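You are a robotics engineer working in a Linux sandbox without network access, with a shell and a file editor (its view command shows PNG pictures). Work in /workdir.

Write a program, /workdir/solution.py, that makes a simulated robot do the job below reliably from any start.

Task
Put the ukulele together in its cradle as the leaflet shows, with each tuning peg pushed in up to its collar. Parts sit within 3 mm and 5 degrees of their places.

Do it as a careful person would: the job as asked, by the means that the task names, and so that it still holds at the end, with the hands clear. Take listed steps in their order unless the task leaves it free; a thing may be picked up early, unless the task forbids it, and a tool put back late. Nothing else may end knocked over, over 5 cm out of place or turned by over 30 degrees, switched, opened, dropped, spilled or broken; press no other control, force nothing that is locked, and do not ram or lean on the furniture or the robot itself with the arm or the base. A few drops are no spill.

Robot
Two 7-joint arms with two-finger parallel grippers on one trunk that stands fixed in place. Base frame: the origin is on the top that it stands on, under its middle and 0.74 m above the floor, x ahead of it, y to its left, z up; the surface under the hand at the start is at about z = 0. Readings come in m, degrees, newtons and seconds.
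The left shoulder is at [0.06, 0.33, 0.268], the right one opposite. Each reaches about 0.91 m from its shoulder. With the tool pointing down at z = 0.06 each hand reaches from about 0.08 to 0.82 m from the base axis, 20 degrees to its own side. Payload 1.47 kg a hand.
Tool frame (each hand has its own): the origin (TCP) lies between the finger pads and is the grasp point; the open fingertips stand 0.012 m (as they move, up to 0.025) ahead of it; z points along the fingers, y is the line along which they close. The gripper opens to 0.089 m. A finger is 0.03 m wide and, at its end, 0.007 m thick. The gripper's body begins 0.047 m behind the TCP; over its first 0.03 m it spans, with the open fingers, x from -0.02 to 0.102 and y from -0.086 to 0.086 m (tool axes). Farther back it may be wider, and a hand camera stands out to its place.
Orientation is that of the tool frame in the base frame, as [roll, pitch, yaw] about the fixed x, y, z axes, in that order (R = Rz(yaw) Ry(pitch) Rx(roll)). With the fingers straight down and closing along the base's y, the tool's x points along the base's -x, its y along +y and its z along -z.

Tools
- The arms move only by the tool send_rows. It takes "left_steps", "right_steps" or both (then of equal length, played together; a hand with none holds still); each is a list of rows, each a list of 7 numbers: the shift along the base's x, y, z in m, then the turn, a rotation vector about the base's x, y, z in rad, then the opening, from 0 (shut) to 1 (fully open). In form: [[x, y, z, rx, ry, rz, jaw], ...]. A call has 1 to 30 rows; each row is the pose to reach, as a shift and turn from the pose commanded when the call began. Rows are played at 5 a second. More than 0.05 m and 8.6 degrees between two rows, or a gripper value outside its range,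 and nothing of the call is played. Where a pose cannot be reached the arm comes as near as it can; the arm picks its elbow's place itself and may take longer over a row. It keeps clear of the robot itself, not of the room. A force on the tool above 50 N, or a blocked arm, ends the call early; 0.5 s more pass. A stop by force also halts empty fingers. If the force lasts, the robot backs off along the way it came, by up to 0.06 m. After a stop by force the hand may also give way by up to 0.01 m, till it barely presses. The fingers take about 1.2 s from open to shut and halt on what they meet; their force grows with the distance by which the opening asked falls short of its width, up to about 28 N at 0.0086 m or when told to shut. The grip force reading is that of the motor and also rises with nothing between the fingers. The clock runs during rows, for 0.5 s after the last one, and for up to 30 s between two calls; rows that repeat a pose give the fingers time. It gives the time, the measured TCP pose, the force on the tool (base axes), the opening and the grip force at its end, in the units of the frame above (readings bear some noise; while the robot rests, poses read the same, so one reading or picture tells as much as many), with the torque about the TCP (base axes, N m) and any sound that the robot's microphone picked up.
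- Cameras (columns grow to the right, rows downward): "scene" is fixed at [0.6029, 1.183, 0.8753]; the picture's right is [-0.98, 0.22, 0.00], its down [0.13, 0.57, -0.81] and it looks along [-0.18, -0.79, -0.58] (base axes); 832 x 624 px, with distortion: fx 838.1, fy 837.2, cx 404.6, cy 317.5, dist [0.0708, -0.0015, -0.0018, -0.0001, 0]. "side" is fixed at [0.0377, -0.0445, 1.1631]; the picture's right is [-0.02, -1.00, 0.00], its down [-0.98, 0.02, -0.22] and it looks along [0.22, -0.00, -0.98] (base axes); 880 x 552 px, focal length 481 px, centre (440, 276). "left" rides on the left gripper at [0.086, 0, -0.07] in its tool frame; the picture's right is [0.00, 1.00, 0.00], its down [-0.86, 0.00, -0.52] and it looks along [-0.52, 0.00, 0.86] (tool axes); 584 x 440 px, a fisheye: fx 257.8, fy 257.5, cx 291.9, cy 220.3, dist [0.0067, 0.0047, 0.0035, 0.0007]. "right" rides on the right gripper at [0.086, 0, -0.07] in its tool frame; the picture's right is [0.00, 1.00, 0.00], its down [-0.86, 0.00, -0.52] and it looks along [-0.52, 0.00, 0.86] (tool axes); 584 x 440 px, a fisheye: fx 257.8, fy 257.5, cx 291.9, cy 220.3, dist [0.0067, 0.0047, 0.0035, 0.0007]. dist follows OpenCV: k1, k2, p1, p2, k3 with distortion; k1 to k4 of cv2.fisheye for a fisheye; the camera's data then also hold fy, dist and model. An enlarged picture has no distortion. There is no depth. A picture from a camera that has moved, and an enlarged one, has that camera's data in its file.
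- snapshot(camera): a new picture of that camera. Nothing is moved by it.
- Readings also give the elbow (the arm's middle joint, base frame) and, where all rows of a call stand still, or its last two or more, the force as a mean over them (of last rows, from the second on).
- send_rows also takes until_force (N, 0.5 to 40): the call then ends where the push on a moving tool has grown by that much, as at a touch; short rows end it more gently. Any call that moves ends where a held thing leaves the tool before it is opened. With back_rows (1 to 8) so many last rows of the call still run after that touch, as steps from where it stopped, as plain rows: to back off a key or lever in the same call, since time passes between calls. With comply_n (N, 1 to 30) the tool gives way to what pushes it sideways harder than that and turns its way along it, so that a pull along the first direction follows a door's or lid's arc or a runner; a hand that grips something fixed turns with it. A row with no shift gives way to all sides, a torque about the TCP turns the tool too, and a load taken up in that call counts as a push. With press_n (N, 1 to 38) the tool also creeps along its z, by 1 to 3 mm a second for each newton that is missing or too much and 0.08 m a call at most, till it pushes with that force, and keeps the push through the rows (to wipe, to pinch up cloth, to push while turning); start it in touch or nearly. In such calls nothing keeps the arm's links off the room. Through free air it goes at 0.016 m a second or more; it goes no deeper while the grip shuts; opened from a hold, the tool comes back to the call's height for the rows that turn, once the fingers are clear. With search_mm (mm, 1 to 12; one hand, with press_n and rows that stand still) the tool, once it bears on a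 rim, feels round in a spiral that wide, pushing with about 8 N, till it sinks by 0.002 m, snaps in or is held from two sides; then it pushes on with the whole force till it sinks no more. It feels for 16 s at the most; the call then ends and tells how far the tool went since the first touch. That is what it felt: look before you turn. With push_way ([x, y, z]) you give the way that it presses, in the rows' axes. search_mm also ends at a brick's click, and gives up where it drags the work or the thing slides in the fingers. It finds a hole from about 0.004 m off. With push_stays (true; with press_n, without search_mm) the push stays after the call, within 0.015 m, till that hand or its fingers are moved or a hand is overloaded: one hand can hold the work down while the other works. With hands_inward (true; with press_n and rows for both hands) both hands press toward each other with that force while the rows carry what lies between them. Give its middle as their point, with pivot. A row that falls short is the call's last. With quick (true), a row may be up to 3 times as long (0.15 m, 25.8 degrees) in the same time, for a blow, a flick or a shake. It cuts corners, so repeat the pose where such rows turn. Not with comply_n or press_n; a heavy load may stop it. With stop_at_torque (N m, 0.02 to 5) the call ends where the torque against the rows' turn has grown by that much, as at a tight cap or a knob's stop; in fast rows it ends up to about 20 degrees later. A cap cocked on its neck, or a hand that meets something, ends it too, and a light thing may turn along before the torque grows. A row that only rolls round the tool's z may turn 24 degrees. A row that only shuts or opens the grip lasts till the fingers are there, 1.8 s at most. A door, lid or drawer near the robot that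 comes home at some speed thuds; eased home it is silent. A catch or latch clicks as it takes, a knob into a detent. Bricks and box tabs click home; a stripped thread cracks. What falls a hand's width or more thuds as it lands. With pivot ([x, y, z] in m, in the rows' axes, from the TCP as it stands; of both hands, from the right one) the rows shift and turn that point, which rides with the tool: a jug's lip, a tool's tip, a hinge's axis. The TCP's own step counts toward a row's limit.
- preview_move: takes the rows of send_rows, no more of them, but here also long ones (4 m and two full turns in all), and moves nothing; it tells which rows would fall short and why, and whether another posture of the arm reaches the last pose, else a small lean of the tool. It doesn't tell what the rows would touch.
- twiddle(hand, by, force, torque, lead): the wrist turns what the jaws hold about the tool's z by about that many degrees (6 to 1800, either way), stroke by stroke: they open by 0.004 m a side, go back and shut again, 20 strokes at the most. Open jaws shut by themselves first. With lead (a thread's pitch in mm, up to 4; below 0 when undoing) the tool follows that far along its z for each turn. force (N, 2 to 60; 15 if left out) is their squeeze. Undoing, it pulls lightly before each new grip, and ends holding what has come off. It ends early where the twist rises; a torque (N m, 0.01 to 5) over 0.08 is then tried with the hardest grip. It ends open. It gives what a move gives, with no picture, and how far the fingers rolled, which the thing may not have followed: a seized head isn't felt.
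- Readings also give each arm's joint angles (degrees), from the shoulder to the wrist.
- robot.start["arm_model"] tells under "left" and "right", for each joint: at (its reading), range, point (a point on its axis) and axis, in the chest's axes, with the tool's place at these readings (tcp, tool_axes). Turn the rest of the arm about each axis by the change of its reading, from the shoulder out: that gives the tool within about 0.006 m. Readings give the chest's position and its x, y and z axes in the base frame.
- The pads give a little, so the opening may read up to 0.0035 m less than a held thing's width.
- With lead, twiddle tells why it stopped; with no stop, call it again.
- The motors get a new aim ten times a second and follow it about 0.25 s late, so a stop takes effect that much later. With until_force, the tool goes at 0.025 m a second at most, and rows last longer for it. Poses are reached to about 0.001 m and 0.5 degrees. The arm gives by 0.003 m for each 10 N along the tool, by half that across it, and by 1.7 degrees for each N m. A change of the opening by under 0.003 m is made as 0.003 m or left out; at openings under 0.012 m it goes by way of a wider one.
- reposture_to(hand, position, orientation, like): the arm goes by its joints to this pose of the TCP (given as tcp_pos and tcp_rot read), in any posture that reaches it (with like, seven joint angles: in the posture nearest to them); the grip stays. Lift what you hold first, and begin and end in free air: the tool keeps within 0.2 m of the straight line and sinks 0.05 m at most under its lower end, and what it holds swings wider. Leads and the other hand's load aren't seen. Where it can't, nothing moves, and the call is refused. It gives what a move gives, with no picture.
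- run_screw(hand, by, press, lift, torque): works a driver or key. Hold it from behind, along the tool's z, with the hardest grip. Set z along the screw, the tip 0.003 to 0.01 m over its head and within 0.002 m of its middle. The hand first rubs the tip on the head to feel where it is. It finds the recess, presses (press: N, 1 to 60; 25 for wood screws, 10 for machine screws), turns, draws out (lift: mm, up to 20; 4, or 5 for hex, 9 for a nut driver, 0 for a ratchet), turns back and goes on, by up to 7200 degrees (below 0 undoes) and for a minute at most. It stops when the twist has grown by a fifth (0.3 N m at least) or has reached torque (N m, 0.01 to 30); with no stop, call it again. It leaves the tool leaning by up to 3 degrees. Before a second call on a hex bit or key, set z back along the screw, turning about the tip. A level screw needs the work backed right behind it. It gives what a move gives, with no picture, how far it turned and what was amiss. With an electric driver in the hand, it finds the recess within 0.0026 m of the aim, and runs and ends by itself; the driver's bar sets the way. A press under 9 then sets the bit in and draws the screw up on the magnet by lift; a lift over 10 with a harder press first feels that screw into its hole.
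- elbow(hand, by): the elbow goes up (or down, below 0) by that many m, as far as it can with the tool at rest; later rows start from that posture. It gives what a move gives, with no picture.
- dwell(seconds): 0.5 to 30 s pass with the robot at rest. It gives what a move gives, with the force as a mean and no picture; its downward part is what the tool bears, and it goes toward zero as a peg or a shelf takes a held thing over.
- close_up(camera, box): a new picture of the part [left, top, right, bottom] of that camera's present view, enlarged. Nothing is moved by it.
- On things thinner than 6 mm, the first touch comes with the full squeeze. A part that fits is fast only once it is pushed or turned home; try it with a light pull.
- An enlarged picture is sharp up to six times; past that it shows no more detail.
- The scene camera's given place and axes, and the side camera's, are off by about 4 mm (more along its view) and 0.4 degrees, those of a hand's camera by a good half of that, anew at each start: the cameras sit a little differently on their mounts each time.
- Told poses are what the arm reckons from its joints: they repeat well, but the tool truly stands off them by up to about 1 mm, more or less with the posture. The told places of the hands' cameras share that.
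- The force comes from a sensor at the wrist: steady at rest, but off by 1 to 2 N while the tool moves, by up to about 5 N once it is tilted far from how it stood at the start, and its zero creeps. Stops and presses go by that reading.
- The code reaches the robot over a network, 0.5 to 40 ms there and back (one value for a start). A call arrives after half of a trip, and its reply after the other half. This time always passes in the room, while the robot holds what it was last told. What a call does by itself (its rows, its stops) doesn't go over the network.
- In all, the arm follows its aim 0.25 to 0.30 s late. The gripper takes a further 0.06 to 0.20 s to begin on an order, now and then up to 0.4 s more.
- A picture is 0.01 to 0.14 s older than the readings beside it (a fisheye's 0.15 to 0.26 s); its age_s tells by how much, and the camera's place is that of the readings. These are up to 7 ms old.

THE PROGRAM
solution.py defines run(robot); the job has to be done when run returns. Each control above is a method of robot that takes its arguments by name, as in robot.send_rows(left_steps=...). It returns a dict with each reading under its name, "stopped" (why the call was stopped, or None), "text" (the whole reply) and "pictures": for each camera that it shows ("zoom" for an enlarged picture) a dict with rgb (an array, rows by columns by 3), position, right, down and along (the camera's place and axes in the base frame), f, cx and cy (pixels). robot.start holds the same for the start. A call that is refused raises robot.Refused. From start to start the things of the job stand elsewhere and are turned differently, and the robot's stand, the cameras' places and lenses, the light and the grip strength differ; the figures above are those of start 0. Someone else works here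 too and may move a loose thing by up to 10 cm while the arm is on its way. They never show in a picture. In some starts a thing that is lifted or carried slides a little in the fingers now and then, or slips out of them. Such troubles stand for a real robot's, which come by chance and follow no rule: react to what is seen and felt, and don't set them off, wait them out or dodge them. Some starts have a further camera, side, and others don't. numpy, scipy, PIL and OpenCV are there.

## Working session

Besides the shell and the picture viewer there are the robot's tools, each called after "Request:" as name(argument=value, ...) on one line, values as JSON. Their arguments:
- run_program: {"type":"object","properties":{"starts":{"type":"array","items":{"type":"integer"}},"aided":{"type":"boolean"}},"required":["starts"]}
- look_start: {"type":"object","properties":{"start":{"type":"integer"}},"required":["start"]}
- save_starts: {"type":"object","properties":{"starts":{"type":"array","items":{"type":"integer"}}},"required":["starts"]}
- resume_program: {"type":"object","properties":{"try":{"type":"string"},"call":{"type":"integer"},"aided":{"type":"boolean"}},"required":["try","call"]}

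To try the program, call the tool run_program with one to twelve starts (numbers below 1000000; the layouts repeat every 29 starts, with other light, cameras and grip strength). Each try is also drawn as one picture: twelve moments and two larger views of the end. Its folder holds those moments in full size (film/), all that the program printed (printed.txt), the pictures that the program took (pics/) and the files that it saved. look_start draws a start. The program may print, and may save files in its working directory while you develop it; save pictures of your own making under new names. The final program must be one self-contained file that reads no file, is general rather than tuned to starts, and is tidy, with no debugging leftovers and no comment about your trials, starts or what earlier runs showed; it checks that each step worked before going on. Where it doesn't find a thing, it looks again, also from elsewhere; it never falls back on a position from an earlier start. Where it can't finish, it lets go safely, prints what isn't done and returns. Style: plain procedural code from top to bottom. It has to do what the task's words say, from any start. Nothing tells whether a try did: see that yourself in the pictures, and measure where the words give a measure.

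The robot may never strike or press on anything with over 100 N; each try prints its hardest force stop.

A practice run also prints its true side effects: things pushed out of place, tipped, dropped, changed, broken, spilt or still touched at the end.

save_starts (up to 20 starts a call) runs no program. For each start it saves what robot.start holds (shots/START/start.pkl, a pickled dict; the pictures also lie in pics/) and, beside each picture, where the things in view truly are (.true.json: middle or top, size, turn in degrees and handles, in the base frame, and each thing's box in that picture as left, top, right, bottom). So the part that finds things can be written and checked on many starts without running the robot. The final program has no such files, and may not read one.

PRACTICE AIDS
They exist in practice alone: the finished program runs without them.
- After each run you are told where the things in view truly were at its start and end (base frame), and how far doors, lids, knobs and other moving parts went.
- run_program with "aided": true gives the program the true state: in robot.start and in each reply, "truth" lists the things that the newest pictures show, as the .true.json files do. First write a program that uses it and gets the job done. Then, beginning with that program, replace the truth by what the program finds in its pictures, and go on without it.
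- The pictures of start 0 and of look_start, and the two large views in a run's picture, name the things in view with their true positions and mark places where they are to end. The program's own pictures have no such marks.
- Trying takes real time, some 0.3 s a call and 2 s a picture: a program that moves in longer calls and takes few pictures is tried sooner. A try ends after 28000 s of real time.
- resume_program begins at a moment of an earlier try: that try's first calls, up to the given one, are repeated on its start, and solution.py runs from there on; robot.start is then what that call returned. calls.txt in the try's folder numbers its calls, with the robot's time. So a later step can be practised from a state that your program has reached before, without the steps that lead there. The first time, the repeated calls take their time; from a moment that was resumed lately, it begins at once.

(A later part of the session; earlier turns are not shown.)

```bash
cd /workdir && cat src/k_fit.py src/m_run.py
```

```text
# ---------------------------------------------------------------- fitting a part

SEATED = 1.5
HEADSTOCK_WIDTH = 56.1
LOOSE_HOST = spread((2.5, 2.5, 0.7), (0.2, 0.2, 0.5))
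KNOWN_HOST = spread(0.2, 0.07)


def nearest_seat(thing):
    return min((pose for _, pose in seats_of(thing)), key=lambda pose: gap(pose, thing.pose)[1])


def still_out(thing):
    """How far, in mm, the part has yet to go in at the joint that lags most."""
    return np.max((apply(nearest_seat(thing), thing.joints) - apply(thing.pose, thing.joints)) @ way_in(thing)) / MM


def started(thing):
    """Whether the part is in line with its seat and some way in."""
    aside = norm(np.cross(apply(nearest_seat(thing), thing.kind.middle) - centre_of(thing), way_in(thing))) / MM
    return aside < 4 and gap(nearest_seat(thing), thing.pose)[1] < 10 and -3 < still_out(thing) < thing.depth - 2.5


def tool_at(arm, out):
    """The pose of the tool that holds its load in line with the seat, so many mm out of it."""
    return shift(*-way_in(arm.load) * out * MM) @ nearest_seat(arm.load) @ inv(arm.hold)


def note_pose(cell, thing, pose):
    """Give a thing a new pose; the parts fitted to it go along."""
    for part in cell.things:
        if part.host is thing and part.fitted:
            note_pose(cell, part, pose @ inv(thing.pose) @ part.pose)
    thing.pose = pose


def sight_seat(cell, arms, thing, host_doubt=KNOWN_HOST):
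    """Measure a part and what it goes into in the same pictures, from the working hand and the watching one."""
    arm, host, seat = arms[0], thing.host, nearest_seat(thing)
    around = (thing.joints[:, None] + np.array(corners(both(30), both(30), [0])) * MM).reshape(-1, 3)
    close = np.vstack([apply(thing.pose, around), apply(seat, around)])
    whole = np.vstack([close, apply(thing.pose, thing.kind.hull)])
    views = [picture(cell, each, points) for each in arms for points in ([close, whole] if thing.name == "neck" else [whole])]
    guesses = [guess_of(host.kind.model, host.pose, host_doubt, shift(*apply(seat, thing.joints).mean(axis=0))),
               guess_in_hand(arm) if arm.load else guess_of(thing.kind.model, thing.pose, spread(2.5, 3))]
    seen_host, seen_part = refit(guesses, views, screens_for(cell, thing, host))
    dbg("sight", len(arms), (seen_host.score, seen_part.score), "host", step_between(seat, seen_host.pose @ inv(host.pose) @ seat) / spread(1, 1), "part", step_between(inv(arm.tool) @ thing.pose, inv(arm.tool) @ seen_part.pose) / spread(1, 1))
    dbg_show("host", views, seen_host.model, seen_host.pose, screens_for(cell, thing, host))
    dbg_show("part", views, seen_part.model, seen_part.pose, screens_for(cell, thing, host))
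    if seen_part.score < FAINT and not arm.load:
        miss(cell, thing, f"the {thing.name} is not at its seat")
    if seen_part.score < FAINT or (seen_host.score < FAINT and host_doubt is LOOSE_HOST):
        raise RuntimeError(f"the {thing.name} cannot be made out at its seat")
    note_pose(cell, host, seen_host.pose)
    thing.pose, arm.hold = seen_part.pose, inv(arm.tool) @ seen_part.pose


def bring_to_seat(cell, arm, posture):
    """Carry the load to its seat, which is measured from the side first, since the load may hide it."""
    thing = arm.load
    step_aside(cell, arm, tool_at(arm, thing.depth + 8), posture)
    sight_seat(cell, [arm], thing, LOOSE_HOST)
    move(cell, arm, raised(arm, tool_at(arm, thing.depth + 8)))


def with_watcher(cell, arm, thing, posture):
    """The working hand, and the other one if it could be brought to watch the seat."""
    points = thing.kind.model.point
    near = apply(nearest_seat(thing), thinned(points[cdist(points, thing.joints).min(axis=1) < 0.03], 0.005))
    watcher = other_arm(cell, arm)
    return [arm, watcher] if watch(cell, watcher, near - way_in(thing) * (thing.depth + 4) * MM, posture) else [arm]


def feel_about(cell, arm, radius):
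    """Slide the load round in a spiral under a light push, so that it finds its way down."""
    turns = np.linspace(0, 6 * np.pi, 27)
    spiral = np.c_[np.cos(turns), np.sin(turns)] * np.linspace(0.3, radius, 27)[:, None] * MM
    send(cell, arm, np.pad(spiral, ((0, 3), (0, 4))), press_n=3, push_way=[0, 0, -1])


def lower_in(cell, arms, thing):
    """Lower the held part into its seat; where it catches, feel about, and failing that lift it and aim anew."""
    arm = arms[0]
    for trial in range(5):
        for out in 12, 4:
            move(cell, arm, tool_at(arm, thing.depth + out), 5)
            sight_seat(cell, arms, thing)
        glide(cell, arm, tool_at(arm, thing.depth + 2), 1)
        for out, enough in (thing.depth - 4.5, thing.depth - 2.3), (-3, thing.drop + SEATED):
            glide(cell, arm, tool_at(arm, out), 0.7, until_force=3 + trial)
            dbg("fed", still_out(thing), "of", thing.depth, step_between(nearest_seat(thing), thing.pose) / spread(1, 1))
            if still_out(thing) > enough:
                feel_about(cell, arm, 1.2 + 0.3 * trial)
                dbg("felt", still_out(thing), arm.force)
            sight_seat(cell, arms, thing)
            dbg("seen", still_out(thing), step_between(nearest_seat(thing), thing.pose) / spread(1, 1))
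            if still_out(thing) > enough:
                break
        else:
            return
        glide(cell, arm, shift_mm(z=thing.depth + 6 - still_out(thing)) @ arm.aim, 2)
    raise RuntimeError(f"the {thing.name} does not go in")


# ---------------------------------------------------------------- the pegs

@functools.lru_cache(maxsize=None)
def stances():
    """Poses of the tool, as (handicap, pose), whose shut fingers stand against the y-z plane from the side of +x."""
    options = []
    for heading, along, outward in itertools.product((0, 90, 180, 270), range(-60, 61, 15), (0, 16)):
        axes = turn("y", outward) @ turn("x", along) @ turn("z", heading) @ POINTING_DOWN @ shift_mm(z=8 - fingertip(0))
        fingers = apply(axes, gripper_model(0).skin) / MM
        options.append((abs(along) / 40 + outward / 14, shift_mm(-fingers[fingers[:, 2] < 4, 0].min()) @ axes))
    return sorted(options, key=lambda option: option[0])


def stance(cell, arm, faces, beside):
    """The best way to stand shut fingers against one of some faces, each given by a frame whose x points out of it.

    beside lists postures of the other arm. Gives (cost, joints above the place, face, tool pose).
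    """
    best = np.inf, None, None, None
    for face, (handicap, against) in itertools.product(faces, stances()):
        pose = face @ against
        cost = handicap + 2 * (face is not faces[0]) + 0.7 * (gap(arm.tool, pose)[1] > 5)
        strain, joints = best_posture(cell, arm, pose, beside=beside) if cost < best[0] else (np.inf, None)
        if cost + strain < best[0]:
            above, lifted = best_posture(cell, arm, shift(*face[:3, 0] * 0.007 + 0.07 * UP) @ pose, joints, beside)
            if cost + above < best[0] and bend_between(joints, lifted) < 45:
                best = cost + max(strain, above), lifted, face, pose
    return best


def stand_against(cell, arm, faces, beside):
    cost, joints, face, pose = stance(cell, arm, faces, beside)
    if cost == np.inf:
        raise RuntimeError(f"the {arm.name} hand has no room at the headstock")
    dbg("stance", arm.name, cost, pstr(inv(face) @ pose), joints.round())
    near = shift(*face[:3, 0] * 0.007) @ pose
    set_jaw(cell, arm, 0)
    if max(gap(arm.tool, pose)) > 4:
        travel(cell, arm, shift(z=0.02) @ near, joints)
        move(cell, arm, near, 5)
    glide(cell, arm, pose, 1, until_force=4)


def far_faces(cell, peg):
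    """Where a peg may be backed, the neck being in line with the body: on the peg opposite, else on the headstock."""
    face = final_pose(peg) @ shift_mm(HEADSTOCK_WIDTH)
    face[2, 3] = (peg.host.pose @ peg.seat)[2, 3]
    if any(other.fitted and other.seat[0, 3] == peg.seat[0, 3] for other in named(cell, "peg")):
        return [face @ shift(-peg.kind.hull[:, 0].min())]
    return [face @ shift_mm(y=y) for y in (0, -18, 18)]


def squeeze(cell, arm, peg, distance, most):
    """Push a peg in by a distance (mm), or till it is home, while the other hand holds its place against the push.

    The arms give way like springs, so both are steered by their readings and unwound together afterwards.
    """
    backer, push = other_arm(cell, arm), np.r_[way_in(peg), 0, 0, 0]
    starts = aims = arm.aim, backer.aim
    rest, out, slack, sliding = arm.force, still_out(peg), 0, peg.hardest_push
    for _ in range(70):
        ahead, astray = step_between(starts[0], arm.tool), step_between(starts[1], backer.tool)
        closed, force = (ahead - astray) @ push / MM, (rest - arm.force) @ push[:3]
        slack = min(closed, 5) if force < 2 else slack
        sliding = max(sliding, force) if closed - slack < out - 1.5 else sliding
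        peg.hardest_push = max(peg.hardest_push, force)
        dbg("squeeze", closed - slack, force, astray[:3] / MM)
        if closed - slack > distance or force > min(most, sliding + 6):
            break
        steps = 1.4 * MM * push - 0.6 * (ahead - closed * MM * push), -0.6 * MM * push - 0.6 * astray
        aims = list(map(nudged, aims, steps))
        if send(cell, arm, *[np.outer([0.5, 1], step) for step in steps]):
            aims = arm.tool, backer.tool
            break
    shares = np.minimum(np.arange(1, 13) / 10, 1)
    send(cell, arm, *[np.outer(shares, step_between(aim, each.tool)) for aim, each in zip(aims, (arm, backer))])
    dbg("unwound", arm.force, backer.force)


def start_peg(cell, arms, peg, posture):
    """Push the held peg part of the way in; the fingers' grip is too weak for the rest."""
    arm, backer = arms
    move(cell, arm, tool_at(arm, peg.depth + 8), 8)
    stand_against(cell, backer, far_faces(cell, peg), [arm.joints, posture])
    sight_seat(cell, arms, peg, LOOSE_HOST)
    first_hold = arm.hold
    for _ in range(4):
        if not started(peg):
            move(cell, arm, tool_at(arm, peg.depth + 3), 3)
            sight_seat(cell, arms, peg, LOOSE_HOST)
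            glide(cell, arm, tool_at(arm, peg.depth), 1)
        squeeze(cell, arm, peg, 7, 25)
        sight_seat(cell, arms, peg, LOOSE_HOST)
        dbg("seen", still_out(peg), step_between(nearest_seat(peg), peg.pose) / spread(1, 1))
        if still_out(peg) < 15 or gap(first_hold, arm.hold)[0] > 3:
            break
    if not started(peg):
        raise RuntimeError("the peg does not go in")


def press_home(cell, arms, peg):
    """Push a started peg home by the end of its button, between the shut fingers of both hands."""
    arm, backer = arms
    end = peg.host.pose @ peg.seat @ shift(peg.kind.hull[:, 0].min() - still_out(peg) * MM) @ turn("z", 180)
    stand_against(cell, arm, [end], backer.joints)
    stand_against(cell, backer, far_faces(cell, peg), arm.joints)
    squeeze(cell, arm, peg, still_out(peg) + 3, 42)
    peg.pose = nearest_seat(peg)
    for each, away in (arm, -way_in(peg)), (backer, way_in(peg)):
        glide(cell, each, shift(*away * 0.006) @ each.tool, 3)
        move(cell, each, shift(z=0.04) @ each.tool)


# ---------------------------------------------------------------- the job

# The steps of the leaflet: the part, what it goes into, its pose there, how deep it goes in,
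# how far above its seat it is let go, and the points of it that are joined (mm).
STEPS = [
    ("brace", "body", shift_mm(-19.7, 0, 0) @ turn("z", 90), 13, 0, corners(both(60), [0], [-8])),
    ("neck", "body", shift_mm(120.15, 0, 3.35), 36, 0, [(-8, 0, -39)]),
    ("soundboard", "body", shift_mm(0, 0, 3.3), 6.7, 0, corners((-80, 80), both(55), [0])),
    ("rosette", "soundboard", shift_mm(45.16, 0, 4), 8, 3.5, corners(both(16), both(16), [-8])),
    ("bridge", "soundboard", shift_mm(-51.65, 0, 9) @ turn("z", 90), 8.4, 0, corners(both(28), [0], [-9])),
    ("saddle", "bridge", shift_mm(0, 0, 10), 6, 0, corners(both(18), [0], [-8])),
    ("string guide", "neck", shift_mm(175.7, 0, 10) @ turn("z", 90), 6, 0, corners(both(16), [0], [-8])),
    ("fretboard", "neck", shift_mm(71, 0, 5.4), 5.8, 0, corners((-50.7, 57.6), [0], [-5.4])),
] + [("peg", "neck", shift_mm(x, 28.05 * side, -14.5) @ turn("z", -90 * side), 26.5, 0, [(24, 0, 0)])
     for side in both(1) for x in (216.4, 261.2)]


def new_cell(robot):
    """Everything that the program knows about the robot and the table."""
    arms = []
    for name in HANDS:
        model = robot.start["arm_model"][name]
        sign = np.sign(model["axis"][0][2])
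        arms.append(Record(name=name, signs=np.array([sign, 1] * 3 + [sign]), limits=np.array(model["range"]),
                           shoulder=np.add(model["point"][0], robot.start["chest position"]),
                           parked=np.array([-35 if name == "left" else 0, -22, 0, 90, 0, 112, 0.0]),
                           aim=np.eye(4), mount=np.eye(4), jaw=FULL_OPENING, load=None, table=None))
    things = [Record(name=name, kind=KINDS[name], pose=None, strayed=True, host=None, home=None)
              for name in ("leaflet", "body", "rack", "holder")]
    for name, host, seat, depth, drop, joints in STEPS:
        host = next(thing for thing in things if thing.name == host)
        things.append(Record(name=name, kind=KINDS[name], pose=None, strayed=True, host=host, seat=seat, depth=depth,
                             drop=drop, joints=np.array(joints) * MM, fitted=False, workers=arms, hardest_push=0))
    cell = Record(robot=robot, arms=arms, things=things, parts=[thing for thing in things if thing.host],
                  stand=stand_model(arms), views=[], balked=[], misses=[], chance=np.random.default_rng(0), last_flown=None,
                  near=np.array([-0.1, -0.55]), far=np.array([0.7, 0.7]))
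    take_readings(cell, robot.start)
    return cell


def stand_clear(cell):
    """Put back what is held (but leave a peg that is started), and raise both arms."""
    for arm in sorted(cell.arms, key=lambda arm: (bool(arm.load), arm is not cell.last_flown)):
        if arm.load and arm.load.name == "peg" and started(arm.load):
            release(cell, arm)
        if arm.load:
            glide(cell, arm, shift(*-way_in(arm.load) * 0.005) @ arm.aim, 3)
            set_down(cell, arm, arm.taken_from)
        park(cell, arm)


def in_the_way(cell, part, neck):
    """Whether the neck, once fitted, would make a loose part hard to get at."""
    seated = apply(final_pose(neck), thinned(neck.kind.model.skin, 0.01))
    if part.strayed or cdist(seated[:, :2], apply(part.pose, part.kind.patch)[:, :2]).min() > 0.08:
        return False
    lying, neck.pose = neck.pose, final_pose(neck)
    plan = plan_grip(cell, part)
    neck.pose = lying
    sooner = plan_grip(cell, part)
    dbg("in the way?", part.name, plan and plan.cost, sooner and sooner.cost)
    return bool(sooner) and (not plan or plan.cost > sooner.cost + 2.5)


def put_aside(cell, part):
    plan = pick_up(cell, part, seating_of(cell, part), aside=True)
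    set_down(cell, plan.arm, plan.goal)


def fetch(cell, part):
    """Pick a part up in a grip that seats it, if need be by way of a free place on the table."""
    seating = seating_of(cell, part)
    for _ in range(4):
        plan = pick_up(cell, part, seating)
        if plan.direct:
            return plan
        set_down(cell, plan.arm, plan.goal)
    raise RuntimeError(f"no grip brings the {part.name} to its seat")


def install(cell, part):
    """Do one step of the leaflet, or what is left of it, and see that it worked."""
    if part.strayed:
        find_again(cell, part)
    if started(part):
        plan = vantage(cell, centre_of(part), part.workers)
        travel(cell, plan.arm, hover_over(plan.tool), plan.joints)
        arms = with_watcher(cell, plan.arm, part, plan.joints)
    else:
        plan = fetch(cell, part)
        part.workers, arms = [plan.arm], [plan.arm, other_arm(cell, plan.arm)]
        bring_to_seat(cell, plan.arm, plan.goal.joints)
        if part.name == "peg":
            start_peg(cell, arms, part, plan.goal.joints)
        else:
            arms = with_watcher(cell, plan.arm, part, plan.goal.joints)
            lower_in(cell, arms, part)
        release(cell, plan.arm)
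    if part.name == "peg":
        sight_seat(cell, arms, part, LOOSE_HOST)
        arms = [plan.arm, other_arm(cell, plan.arm)]
        press_home(cell, arms, part)
    sight_seat(cell, arms, part, LOOSE_HOST if part.name == "peg" else KNOWN_HOST)
    dbg("RESULT", part.name, still_out(part), step_between(np.eye(4), inv(nearest_seat(part)) @ part.pose) / spread(1, 1))
    if not started(part) or still_out(part) > SEATED:
        raise RuntimeError(f"the {part.name} is not home")
    part.fitted = True
    park(cell, other_arm(cell, plan.arm))


def persevere(cell, action, *arguments):
    """Do something; after a trouble, put things in order and try again."""
    cell.balked.clear()
    for attempt in range(7):
        try:
            if attempt:
                stand_clear(cell)
            return action(cell, *arguments)
        except (RuntimeError, cell.robot.Refused) as trouble:
            dbg("TROUBLE", trouble, "@", "/".join(frame.name for frame in __import__("traceback").extract_tb(trouble.__traceback__)[1:]))
            last_trouble = trouble
    raise RuntimeError(last_trouble)


def assemble(cell):
    persevere(cell, survey)
    for number, part in enumerate(cell.parts):
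        for later in cell.parts[number + 1:] if part.name == "neck" else ():
            if in_the_way(cell, later, part):
                persevere(cell, put_aside, later)
        persevere(cell, install, part)


def run(robot):
    cell = new_cell(robot)
    try:
        assemble(cell)
        print("The ukulele is assembled.")
    except RuntimeError as trouble:
        print(f"Stopped, because {trouble}. Not fitted:", ", ".join(part.name for part in cell.parts if not part.fitted))
    try:
        stand_clear(cell)
    except (RuntimeError, robot.Refused) as trouble:
        print(f"The arms could not be parked, because {trouble}.")
        for arm in cell.arms:
            with contextlib.suppress(RuntimeError, robot.Refused):
                if arm.load:
                    glide(cell, arm, shift(z=-arm.tool[2, 3]) @ arm.tool, until_force=3)
                    release(cell, arm)
                move(cell, arm, raised(arm, arm.tool))
```

Request:
run_program(starts=[87,89,91,96,99,100,101,102])

```text
start 87: the program ran to its end; ended at 572 s after 312 calls; force stops 0; side effects: none; picture: runs/021_start87/film.png
truly, at the start (base frame, m): spruce brace middle [0.685, -0.192, 0.008], turned -144.0 degrees; ukulele neck middle [0.475, -0.097, 0.03], turned -90.0 degrees; spruce soundboard middle [0.273, 0.451, 0.022], turned 96.0 degrees; rosette ring middle [0.186, -0.296, 0.006], turned 147.0 degrees; ukulele bridge middle [0.288, -0.179, 0.005], turned -45.0 degrees; fretboard middle [0.48, 0.209, 0.017], turned -90.0 degrees; white saddle middle [0.095, 0.086, 0.008], turned -119.0 degrees; black string guide middle [0.126, -0.068, 0.008], turned 131.0 degrees; tuning peg middle [0.317, -0.348, 0.011], turned -85.0 degrees;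 tuning peg middle [0.394, -0.332, 0.02], turned -90.0 degrees; tuning peg middle [0.314, -0.389, 0.02], turned -87.0 degrees; tuning peg middle [0.394, -0.388, 0.02], turned -90.0 degrees; ukulele body middle [0.32, 0.18, 0.034], turned -90.0 degrees; leaflet middle [0.617, 0.118, 0.133], turned -90.0 degrees
truly, at the end (base frame, m): spruce brace middle [0.686, -0.191, 0.008], turned -145.0 degrees; ukulele neck middle [0.475, -0.097, 0.03], turned -90.0 degrees; spruce soundboard middle [0.273, 0.451, 0.022], turned 96.0 degrees; rosette ring middle [0.186, -0.296, 0.006], turned 147.0 degrees; ukulele bridge middle [0.288, -0.179, 0.005], turned -45.0 degrees; fretboard middle [0.48, 0.209, 0.017], turned -90.0 degrees; white saddle middle [0.095, 0.086, 0.008], turned -119.0 degrees; black string guide middle [0.126, -0.068, 0.008], turned 131.0 degrees; tuning peg middle [0.317, -0.348, 0.011], turned -85.0 degrees; tuning peg middle [0.394, -0.332, 0.02], turned -90.0 degrees; tuning peg middle [0.314, -0.389, 0.02], turned -87.0 degrees; tuning peg middle [0.394, -0.388, 0.02], turned -90.0 degrees
Stopped, because the brace cannot be made out at its seat. Not fitted: brace, neck, soundboard, rosette, bridge, saddle, string guide, fretboard, peg, peg, peg, peg

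start 89: the program ran to its end; ended at 554 s after 304 calls; force stops 0; side effects: none; picture: runs/021_start89/film.png
truly, at the start (base frame, m): spruce brace middle [0.138, 0.059, 0.008], turned -173.0 degrees; ukulele neck middle [0.475, -0.097, 0.03], turned -90.0 degrees; spruce soundboard middle [0.369, 0.477, 0.022], turned 123.0 degrees; rosette ring middle [0.344, -0.238, 0.006], turned 64.0 degrees; ukulele bridge middle [0.176, -0.231, 0.005], turned -136.0 degrees; fretboard middle [0.48, 0.209, 0.017], turned -90.0 degrees; white saddle middle [0.346, -0.022, 0.016], turned 89.0 degrees; black string guide middle [0.153, 0.177, 0.008], turned 1.0 degrees; tuning peg middle [0.314, -0.332, 0.02], turned -90.0 degrees; tuning peg middle [0.394, -0.332, 0.02], turned -90.0 degrees; tuning peg middle [0.314, -0.388, 0.02], turned -90.0 degrees; tuning peg middle [0.386, -0.374, 0.015], turned -89.0 degrees; ukulele body middle [0.32, 0.18, 0.034], turned -90.0 degrees; leaflet middle [0.66, -0.032, 0.133], turned -89.0 degrees
truly, at the end (base frame, m): spruce brace middle [0.138, 0.061, 0.008], turned -174.0 degrees; ukulele neck middle [0.475, -0.097, 0.03], turned -90.0 degrees; spruce soundboard middle [0.369, 0.477, 0.022], turned 123.0 degrees; rosette ring middle [0.344, -0.238, 0.006], turned 64.0 degrees; ukulele bridge middle [0.176, -0.231, 0.005], turned -136.0 degrees; fretboard middle [0.48, 0.209, 0.017], turned -90.0 degrees; white saddle middle [0.346, -0.022, 0.016], turned 89.0 degrees; black string guide middle [0.153, 0.177, 0.008], turned 1.0 degrees; tuning peg middle [0.314, -0.332, 0.02], turned -90.0 degrees; tuning peg middle [0.394, -0.332, 0.02], turned -90.0 degrees; tuning peg middle [0.314, -0.388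, 0.02], turned -90.0 degrees; tuning peg middle [0.386, -0.374, 0.015], turned -89.0 degrees
Stopped, because the brace cannot be made out at its seat. Not fitted: brace, neck, soundboard, rosette, bridge, saddle, string guide, fretboard, peg, peg, peg, peg

start 91: the program ran to its end; ended at 571 s after 293 calls; force stops 0; side effects: none; picture: runs/021_start91/film.png
truly, at the start (base frame, m): spruce brace middle [0.33, -0.467, 0.008], turned 104.0 degrees; ukulele neck middle [0.475, -0.097, 0.03], turned -90.0 degrees; spruce soundboard middle [0.406, 0.456, 0.022], turned -12.0 degrees; rosette ring middle [0.26, -0.173, 0.006], turned -168.0 degrees; ukulele bridge middle [0.133, 0.093, 0.005], turned 141.0 degrees; fretboard middle [0.48, 0.209, 0.017], turned -90.0 degrees; white saddle middle [0.06, -0.216, 0.008], turned -144.0 degrees; black string guide middle [0.124, -0.112, 0.008], turned -35.0 degrees; tuning peg middle [0.314, -0.332, 0.02], turned -90.0 degrees; tuning peg middle [0.394, -0.332, 0.02], turned -90.0 degrees; tuning peg middle [0.314, -0.388, 0.02], turned -90.0 degrees; tuning peg middle [0.394, -0.388, 0.02], turned -90.0 degrees; leaflet middle [0.635, 0.081, 0.133], turned -87.0 degrees; ukulele body middle [0.32, 0.18, 0.034], turned -90.0 degrees
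truly, at the end (base frame, m): spruce brace middle [0.247, -0.506, 0.008], turned 104.0 degrees; ukulele neck middle [0.475, -0.097, 0.03], turned -90.0 degrees; spruce soundboard middle [0.406, 0.456, 0.022], turned -12.0 degrees; rosette ring middle [0.26, -0.173, 0.006], turned -168.0 degrees; ukulele bridge middle [0.133, 0.093, 0.005], turned 141.0 degrees; fretboard middle [0.48, 0.209, 0.017], turned -90.0 degrees; white saddle middle [0.06, -0.216, 0.008], turned -144.0 degrees; black string guide middle [0.124, -0.112, 0.008], turned -35.0 degrees; tuning peg middle [0.314, -0.332, 0.02], turned -90.0 degrees; tuning peg middle [0.394, -0.332, 0.02], turned -90.0 degrees; tuning peg middle [0.314, -0.388, 0.02], turned -90.0 degrees; tuning peg middle [0.394, -0.388, 0.02], turned -90.0 degrees
Stopped, because the brace cannot be made out at its seat. Not fitted: brace, neck, soundboard, rosette, bridge, saddle, string guide, fretboard, peg, peg, peg, peg

start 96: the program ran to its end; ended at 623 s after 314 calls; force stops 0; side effects: none; picture: runs/021_start96/film.png
truly, at the start (base frame, m): spruce brace middle [0.178, -0.196, 0.008], turned -46.0 degrees; ukulele neck middle [0.475, -0.097, 0.03], turned -90.0 degrees; spruce soundboard middle [0.408, 0.475, 0.022], turned 82.0 degrees; rosette ring middle [0.474, -0.423, 0.006], turned 9.0 degrees; ukulele bridge middle [0.589, -0.279, 0.005], turned -83.0 degrees; fretboard middle [0.484, 0.202, 0.017], turned -91.0 degrees; white saddle middle [0.197, 0.15, 0.008], turned 80.0 degrees; black string guide middle [0.359, 0.018, 0.014], turned -87.0 degrees; tuning peg middle [0.314, -0.332, 0.02], turned -90.0 degrees; tuning peg middle [0.385, -0.346, 0.015], turned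 -91.0 degrees; tuning peg middle [0.314, -0.388, 0.02], turned -90.0 degrees; tuning peg middle [0.394, -0.388, 0.02], turned -90.0 degrees; leaflet middle [0.644, 0.076, 0.133], turned -96.0 degrees; ukulele body middle [0.32, 0.18, 0.034], turned -90.0 degrees
truly, at the end (base frame, m): spruce brace middle [0.179, -0.197, 0.008], turned -46.0 degrees; ukulele neck middle [0.475, -0.097, 0.03], turned -90.0 degrees; spruce soundboard middle [0.408, 0.475, 0.022], turned 82.0 degrees; rosette ring middle [0.474, -0.423, 0.006], turned 9.0 degrees; ukulele bridge middle [0.589, -0.279, 0.005], turned -83.0 degrees; fretboard middle [0.484, 0.202, 0.017], turned -91.0 degrees; white saddle middle [0.197, 0.15, 0.008], turned 80.0 degrees; black string guide middle [0.359, 0.018, 0.014], turned -87.0 degrees; tuning peg middle [0.314, -0.332, 0.02], turned -90.0 degrees; tuning peg middle [0.385, -0.346, 0.015], turned -91.0 degrees; tuning peg middle [0.314, -0.388, 0.02], turned -90.0 degrees; tuning peg middle [0.394, -0.388, 0.02], turned -90.0 degrees
Stopped, because the brace cannot be made out at its seat. Not fitted: brace, neck, soundboard, rosette, bridge, saddle, string guide, fretboard, peg, peg, peg, peg

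start 99: the program ran to its end; ended at 580 s after 298 calls; force stops 0; side effects: none; picture: runs/021_start99/film.png
truly, at the start (base frame, m): spruce brace middle [0.368, -0.16, 0.008], turned 144.0 degrees; ukulele neck middle [0.475, -0.097, 0.03], turned -90.0 degrees; spruce soundboard middle [0.274, 0.488, 0.021], turned 70.0 degrees; rosette ring middle [0.629, -0.32, 0.006], turned -101.0 degrees; ukulele bridge middle [0.524, 0.148, 0.005], turned -1.0 degrees; fretboard middle [0.478, 0.209, 0.017], turned -90.0 degrees; white saddle middle [0.198, -0.002, 0.008], turned 114.0 degrees; black string guide middle [0.535, -0.228, 0.008], turned -15.0 degrees; tuning peg middle [0.314, -0.332, 0.02], turned -90.0 degrees; tuning peg middle [0.394, -0.332, 0.02], turned -90.0 degrees; tuning peg middle [0.314, -0.388, 0.02], turned -90.0 degrees; tuning peg middle [0.394, -0.388, 0.02], turned -90.0 degrees; leaflet middle [0.653, 0.034, 0.133], turned -89.0 degrees; ukulele body middle [0.32, 0.18, 0.034], turned -90.0 degrees
truly, at the end (base frame, m): spruce brace middle [0.368, -0.159, 0.008], turned 145.0 degrees; ukulele neck middle [0.475, -0.097, 0.03], turned -90.0 degrees; spruce soundboard middle [0.274, 0.488, 0.021], turned 70.0 degrees; rosette ring middle [0.629, -0.32, 0.006], turned -101.0 degrees; ukulele bridge middle [0.524, 0.148, 0.005], turned -1.0 degrees; fretboard middle [0.478, 0.209, 0.017], turned -90.0 degrees; white saddle middle [0.198, -0.002, 0.008], turned 114.0 degrees; black string guide middle [0.535, -0.228, 0.008], turned -15.0 degrees; tuning peg middle [0.314, -0.332, 0.02], turned -90.0 degrees; tuning peg middle [0.394, -0.332, 0.02], turned -90.0 degrees; tuning peg middle [0.314,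 -0.388, 0.02], turned -90.0 degrees; tuning peg middle [0.394, -0.388, 0.02], turned -90.0 degrees
Stopped, because the brace cannot be made out at its seat. Not fitted: brace, neck, soundboard, rosette, bridge, saddle, string guide, fretboard, peg, peg, peg, peg

start 100: the program ran to its end; ended at 581 s after 293 calls; force stops 0; side effects: none; picture: runs/021_start100/film.png
truly, at the start (base frame, m): spruce brace middle [0.226, -0.133, 0.008], turned -108.0 degrees; ukulele neck middle [0.475, -0.097, 0.03], turned -90.0 degrees; spruce soundboard middle [0.339, 0.519, 0.018], turned 24.0 degrees; rosette ring middle [0.324, -0.22, 0.006], turned 122.0 degrees; ukulele bridge middle [0.029, -0.101, 0.005], turned -120.0 degrees; fretboard middle [0.48, 0.209, 0.017], turned -90.0 degrees; white saddle middle [0.103, 0.085, 0.008], turned -95.0 degrees; black string guide middle [0.392, -0.077, 0.008], turned -45.0 degrees; tuning peg middle [0.314, -0.332, 0.02], turned -90.0 degrees; tuning peg middle [0.391, -0.352, 0.011], turned -90.0 degrees; tuning peg middle [0.314, -0.388, 0.02], turned -90.0 degrees; tuning peg middle [0.394, -0.388, 0.02], turned -90.0 degrees; ukulele body middle [0.32, 0.18, 0.034], turned -90.0 degrees; leaflet middle [0.654, -0.048, 0.133], turned -90.0 degrees
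truly, at the end (base frame, m): spruce brace middle [0.28, -0.097, 0.008], turned 21.0 degrees; ukulele neck middle [0.475, -0.097, 0.03], turned -90.0 degrees; spruce soundboard middle [0.339, 0.519, 0.018], turned 24.0 degrees; rosette ring middle [0.324, -0.22, 0.006], turned 122.0 degrees; ukulele bridge middle [0.029, -0.101, 0.005], turned -120.0 degrees; fretboard middle [0.48, 0.209, 0.017], turned -90.0 degrees; white saddle middle [0.103, 0.085, 0.008], turned -95.0 degrees; black string guide middle [0.392, -0.077, 0.008], turned -45.0 degrees; tuning peg middle [0.314, -0.332, 0.02], turned -90.0 degrees; tuning peg middle [0.391, -0.352, 0.011], turned -90.0 degrees; tuning peg middle [0.314, -0.388, 0.02], turned -90.0 degrees; tuning peg middle [0.394, -0.388, 0.02], turned -90.0 degrees
Stopped, because there is no grip on the brace. Not fitted: brace, neck, soundboard, rosette, bridge, saddle, string guide, fretboard, peg, peg, peg, peg

start 101: the program ran to its end; ended at 615 s after 302 calls; force stops 0; side effects: none; picture: runs/021_start101/film.png
truly, at the start (base frame, m): spruce brace middle [0.13, -0.103, 0.008], turned -40.0 degrees; ukulele neck middle [0.475, -0.097, 0.03], turned -90.0 degrees; spruce soundboard middle [0.327, 0.538, 0.017], turned 139.0 degrees; rosette ring middle [0.195, -0.287, 0.006], turned 117.0 degrees; ukulele bridge middle [0.394, -0.187, 0.005], turned -169.0 degrees; fretboard middle [0.48, 0.209, 0.017], turned -90.0 degrees; white saddle middle [0.206, 0.102, 0.012], turned -69.0 degrees; black string guide middle [0.16, 0.019, 0.008], turned 58.0 degrees; tuning peg middle [0.314, -0.332, 0.02], turned -90.0 degrees; tuning peg middle [0.394, -0.332, 0.02], turned -90.0 degrees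; tuning peg middle [0.314, -0.388, 0.02], turned -90.0 degrees; tuning peg middle [0.386, -0.372, 0.011], turned -91.0 degrees; leaflet middle [0.65, -0.016, 0.133], turned -94.0 degrees; ukulele body middle [0.32, 0.18, 0.034], turned -90.0 degrees
truly, at the end (base frame, m): spruce brace middle [0.13, -0.101, 0.008], turned -40.0 degrees; ukulele neck middle [0.475, -0.097, 0.03], turned -90.0 degrees; spruce soundboard middle [0.327, 0.538, 0.017], turned 139.0 degrees; rosette ring middle [0.195, -0.287, 0.006], turned 117.0 degrees; ukulele bridge middle [0.394, -0.187, 0.005], turned -169.0 degrees; fretboard middle [0.48, 0.209, 0.017], turned -90.0 degrees; white saddle middle [0.206, 0.102, 0.012], turned -69.0 degrees; black string guide middle [0.16, 0.019, 0.008], turned 58.0 degrees; tuning peg middle [0.314, -0.332, 0.02], turned -90.0 degrees; tuning peg middle [0.394, -0.332, 0.02], turned -90.0 degrees; tuning peg middle [0.314, -0.388, 0.02], turned -90.0 degrees; tuning peg middle [0.386, -0.372, 0.011], turned -91.0 degrees
Stopped, because the brace cannot be made out at its seat. Not fitted: brace, neck, soundboard, rosette, bridge, saddle, string guide, fretboard, peg, peg, peg, peg

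start 102: the program ran to its end; ended at 628 s after 319 calls; force stops 0; side effects: none; picture: runs/021_start102/film.png
truly, at the start (base frame, m): spruce brace middle [0.203, -0.204, 0.008], turned 90.0 degrees; ukulele neck middle [0.475, -0.097, 0.03], turned -90.0 degrees; spruce soundboard middle [0.34, 0.499, 0.019], turned 173.0 degrees; rosette ring middle [0.168, -0.331, 0.006], turned -94.0 degrees; ukulele bridge middle [0.156, 0.089, 0.005], turned 158.0 degrees; fretboard middle [0.482, 0.205, 0.017], turned -91.0 degrees; white saddle middle [0.383, -0.06, 0.008], turned -168.0 degrees; black string guide middle [0.343, -0.123, 0.008], turned 113.0 degrees; tuning peg middle [0.314, -0.332, 0.02], turned -90.0 degrees; tuning peg middle [0.394, -0.332, 0.02], turned -90.0 degrees; tuning peg middle [0.314, -0.388, 0.02], turned -90.0 degrees; tuning peg middle [0.385, -0.366, 0.011], turned -89.0 degrees; leaflet middle [0.637, 0.071, 0.133], turned -91.0 degrees; ukulele body middle [0.32, 0.18, 0.034], turned -90.0 degrees
truly, at the end (base frame, m): spruce brace middle [0.204, -0.207, 0.008], turned 90.0 degrees; ukulele neck middle [0.475, -0.097, 0.03], turned -90.0 degrees; spruce soundboard middle [0.34, 0.499, 0.019], turned 173.0 degrees; rosette ring middle [0.168, -0.331, 0.006], turned -94.0 degrees; ukulele bridge middle [0.156, 0.089, 0.005], turned 158.0 degrees; fretboard middle [0.482, 0.205, 0.017], turned -91.0 degrees; white saddle middle [0.383, -0.06, 0.008], turned -168.0 degrees; black string guide middle [0.343, -0.123, 0.008], turned 113.0 degrees; tuning peg middle [0.314, -0.332, 0.02], turned -90.0 degrees; tuning peg middle [0.394, -0.332, 0.02], turned -90.0 degrees; tuning peg middle [0.314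, -0.388, 0.02], turned -90.0 degrees; tuning peg middle [0.385, -0.366, 0.011], turned -89.0 degrees
Stopped, because the brace cannot be made out at its seat. Not fitted: brace, neck, soundboard, rosette, bridge, saddle, string guide, fretboard, peg, peg, peg, peg
```

```bash
cd /workdir; grep -vE "^found" runs/021_start89/dbg.txt | cut -c1-220 | head -24; for s in 87 91 96 99 101 102; do grep sight runs/021_start$s/dbg.txt | head -1 | cut -c1-200; done; cat dev/show.py
```

```text
[40] table [-0.06 -0.57] [0.77 0.65]
[40] found leaflet [(0.75, [658.0, -30.0, 136.0]), (0.22, [660.0, -61.0, 137.0])]
[40] found body [(0.63, [322.0, 181.0, 30.0]), (0.31, [303.0, 164.0, 30.0])]
[53] calibrated right 0.91 [0.37 -1.77 3.24][0.08 0.17 0.05] [318.85 180.95 59.9][0.06 0.08 -89.82]
[67] calibrated left 0.91 [-0.57 1.36 1.86][-0.16 0.07 0.02] [319.66 180.06 59.78][0.04 0.04 -90.11]
[67] found soundboard [(0.77, [368.0, 478.0, 19.0]), (0.3, [403.0, 482.0, 24.0])]
[67] found neck [(0.76, [474.0, -96.0, 31.0]), (0.15, [325.0, 135.0, 28.0])]
[67] found fretboard [(0.77, [481.0, 209.0, 15.0]), (0.34, [483.0, 176.0, 11.0])]
[67] found rack [(0.45, [355.0, -359.0, 11.0]), (-0.01, [289.0, -37.0, 7.0])]
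[67] found holder [(0.8, [234.0, -49.0, 6.0]), (0.4, [137.0, 66.0, 7.0])]
[67] found rosette [(0.75, [343.0, -237.0, 5.0]), (0.14, [0.0, -18.0, 6.0])]
[67] found bridge [(0.78, [175.0, -231.0, 4.0]), (0.26, [311.0, 432.0, 7.0])]
[67] found brace [(0.82, [138.0, 60.0, 9.0]), (0.43, [293.0, 0.0, 7.0])]
[81] found peg [(0.57, [314.0, -332.0, 19.0]), (0.55, [314.0, -388.0, 19.0]), (0.53, [386.0, -374.0, 14.0]), (0.53, [394.0, -332.0, 20.0]), (0.14, [351.0, -243.0, 18.0])]
[81] found saddle [(0.74, [345.0, -21.0, 16.0]), (0.4, [-28.0, 328.0, 12.0])]
[81] found string guide [(0.7, [153.0, 177.0, 8.0]), (0.27, [-47.0, 21.0, 9.0])]
[81] plan brace right True 3.32 1.06 10 19.0 [0.0 0.0 -28.8][0.0 0.0 0.0] [74.0 10.0 3.0 143.0 5.0 28.0 -24.0]
[89] locate brace 0.8 [136.76 58.88 15.01][-0.0 0.03 97.31] moved [1.79 3.14]
[89] plan brace right True 4.19 1.49 10 19.0 [-5.0 0.0 -28.8][0.0 0.0 0.0] [84.0 9.0 -5.0 145.0 2.0 26.0 -20.0]
[94] grasped 9.9 10 [0.0 -0.4 1.3]
[96] held 0.82 [0.28 -0.45 -1.01 -0.29 0.31 -0.08]
[98] REFUSED reposture_to it found no way there; nothing moved
[99] REFUSED reposture_to it found no way there; nothing moved
[100] REFUSED reposture_to it found no way there; nothing moved
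[102] sight 1 [0.0 0.56] host [-0.28 -70.13 86.85 179.6 0.0 -0.47] part [0.07 0.39 0.03 0.3 0.39 -0.13]
[101] sight 1 [0.0 0.64] host [-0.22 -69.77 57.44 -179.8 0.31 -0.0] part [-0.12 -0.12 -0.16 -0.07 0.79 -0.02]
[104] sight 1 [0.0 0.6] host [24.15 -69.53 89.48 179.9 -0.16 -0.16] part [-0.06 -0.24 -0.26 -0.21 -0.44 -0.09]
[101] sight 1 [0.0 0.81] host [0.69 -69.68 56.7 -179.4 -0.31 0.31] part [-0.37 0.62 -0.35 0.39 1.92 0.11]
[104] sight 1 [0.0 0.57] host [-4.78 -69.76 55.99 179.7 -0.15 -0.78] part [-0.09 0.36 -0.47 0.22 0.32 0.18]
[104] sight 1 [0.0 0.61] host [26.0 -70.38 86.06 -179.9 -0.16 0.63] part [0.05 -0.01 0.06 0.02 0.51 0.08]
# show.py run start call[:tag] ... : draws the fits logged at these calls
from t7 import *
def loadview(n,s,call,pose,_c={}):
    d=rundir(n,s)
    if d not in _c:
        L=pickle.load(open(d+'/log.pkl','rb'));F=sorted(glob.glob(d+'/pics/*_zoom.png'),key=lambda f:int(f.split('/')[-1].split('_')[0]))
        I=[i for i,(name,kw,r) in enumerate(L) if name=='close_up' and 'refused' not in r];_c[d]=L,dict(zip(I[::-1],F[::-1]))
    L,F=_c[d];c=load(F[call]);c.update(hand=L[call][1]['camera'],tag='wide',i=call);v=mk(c)
    if pose is not None: v.pose=pose
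    r=[x[2] for x in L[:call+1] if 'left_tcp_pos' in x[2]][-1];v.tools={}
    for h in HANDS:
        T=shift(*r[h+'_tcp_pos']);T[:3,:3]=Rotation.from_euler('xyz',r[h+'_tcp_rot'],degrees=True).as_matrix();v.tools[h]=T
        v.screens.append((gripper_model(round(r[h+'_opening']*1e3),0,2),T))
    return v
def entries(n,s):
    M=lambda a:CRADLE if a=='cradle' else KINDS[a].model
    for call,tag,vs,name,pose,scr in pickle.load(open(rundir(n,s)+'/show.pkl','rb')):
        yield Record(call=call,tag=tag,name=name,model=M(name),pose=pose,screens=[(M(a),p) for a,p in scr],views=lambda vs=vs:[loadview(n,s,c,p) for c,p in vs])
if __name__=='__main__':
    n=int(sys.argv[1]);ims=[];lab=[]
    for a in sys.argv[2:]:
        s,calls=a.split(':');s=int(s);E=list(entries(n,s))
        for c in calls.split(','):
            raw=c.endswith('r');c=int(c.rstrip('r'));e=[x for x in E if x.call==c]
            for v in (e[0].views() if e else [loadview(n,s,c,None)]):
                ims.append(draw(v,[] if raw else [(x.model,x.pose) for x in e],screens=[(x.model,x.pose) for x in e]+([q for q in e[0].screens if all(q[0] is not x.model for x in e)] if e else [])));lab.append(f'{s}:{v.i}')
    k=len(ims);sheet(ims,min(k,3) if k<=6 else 4 if k<=12 else 6,500 if k<=6 else 400 if k<=12 else 300,labels=lab)
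```

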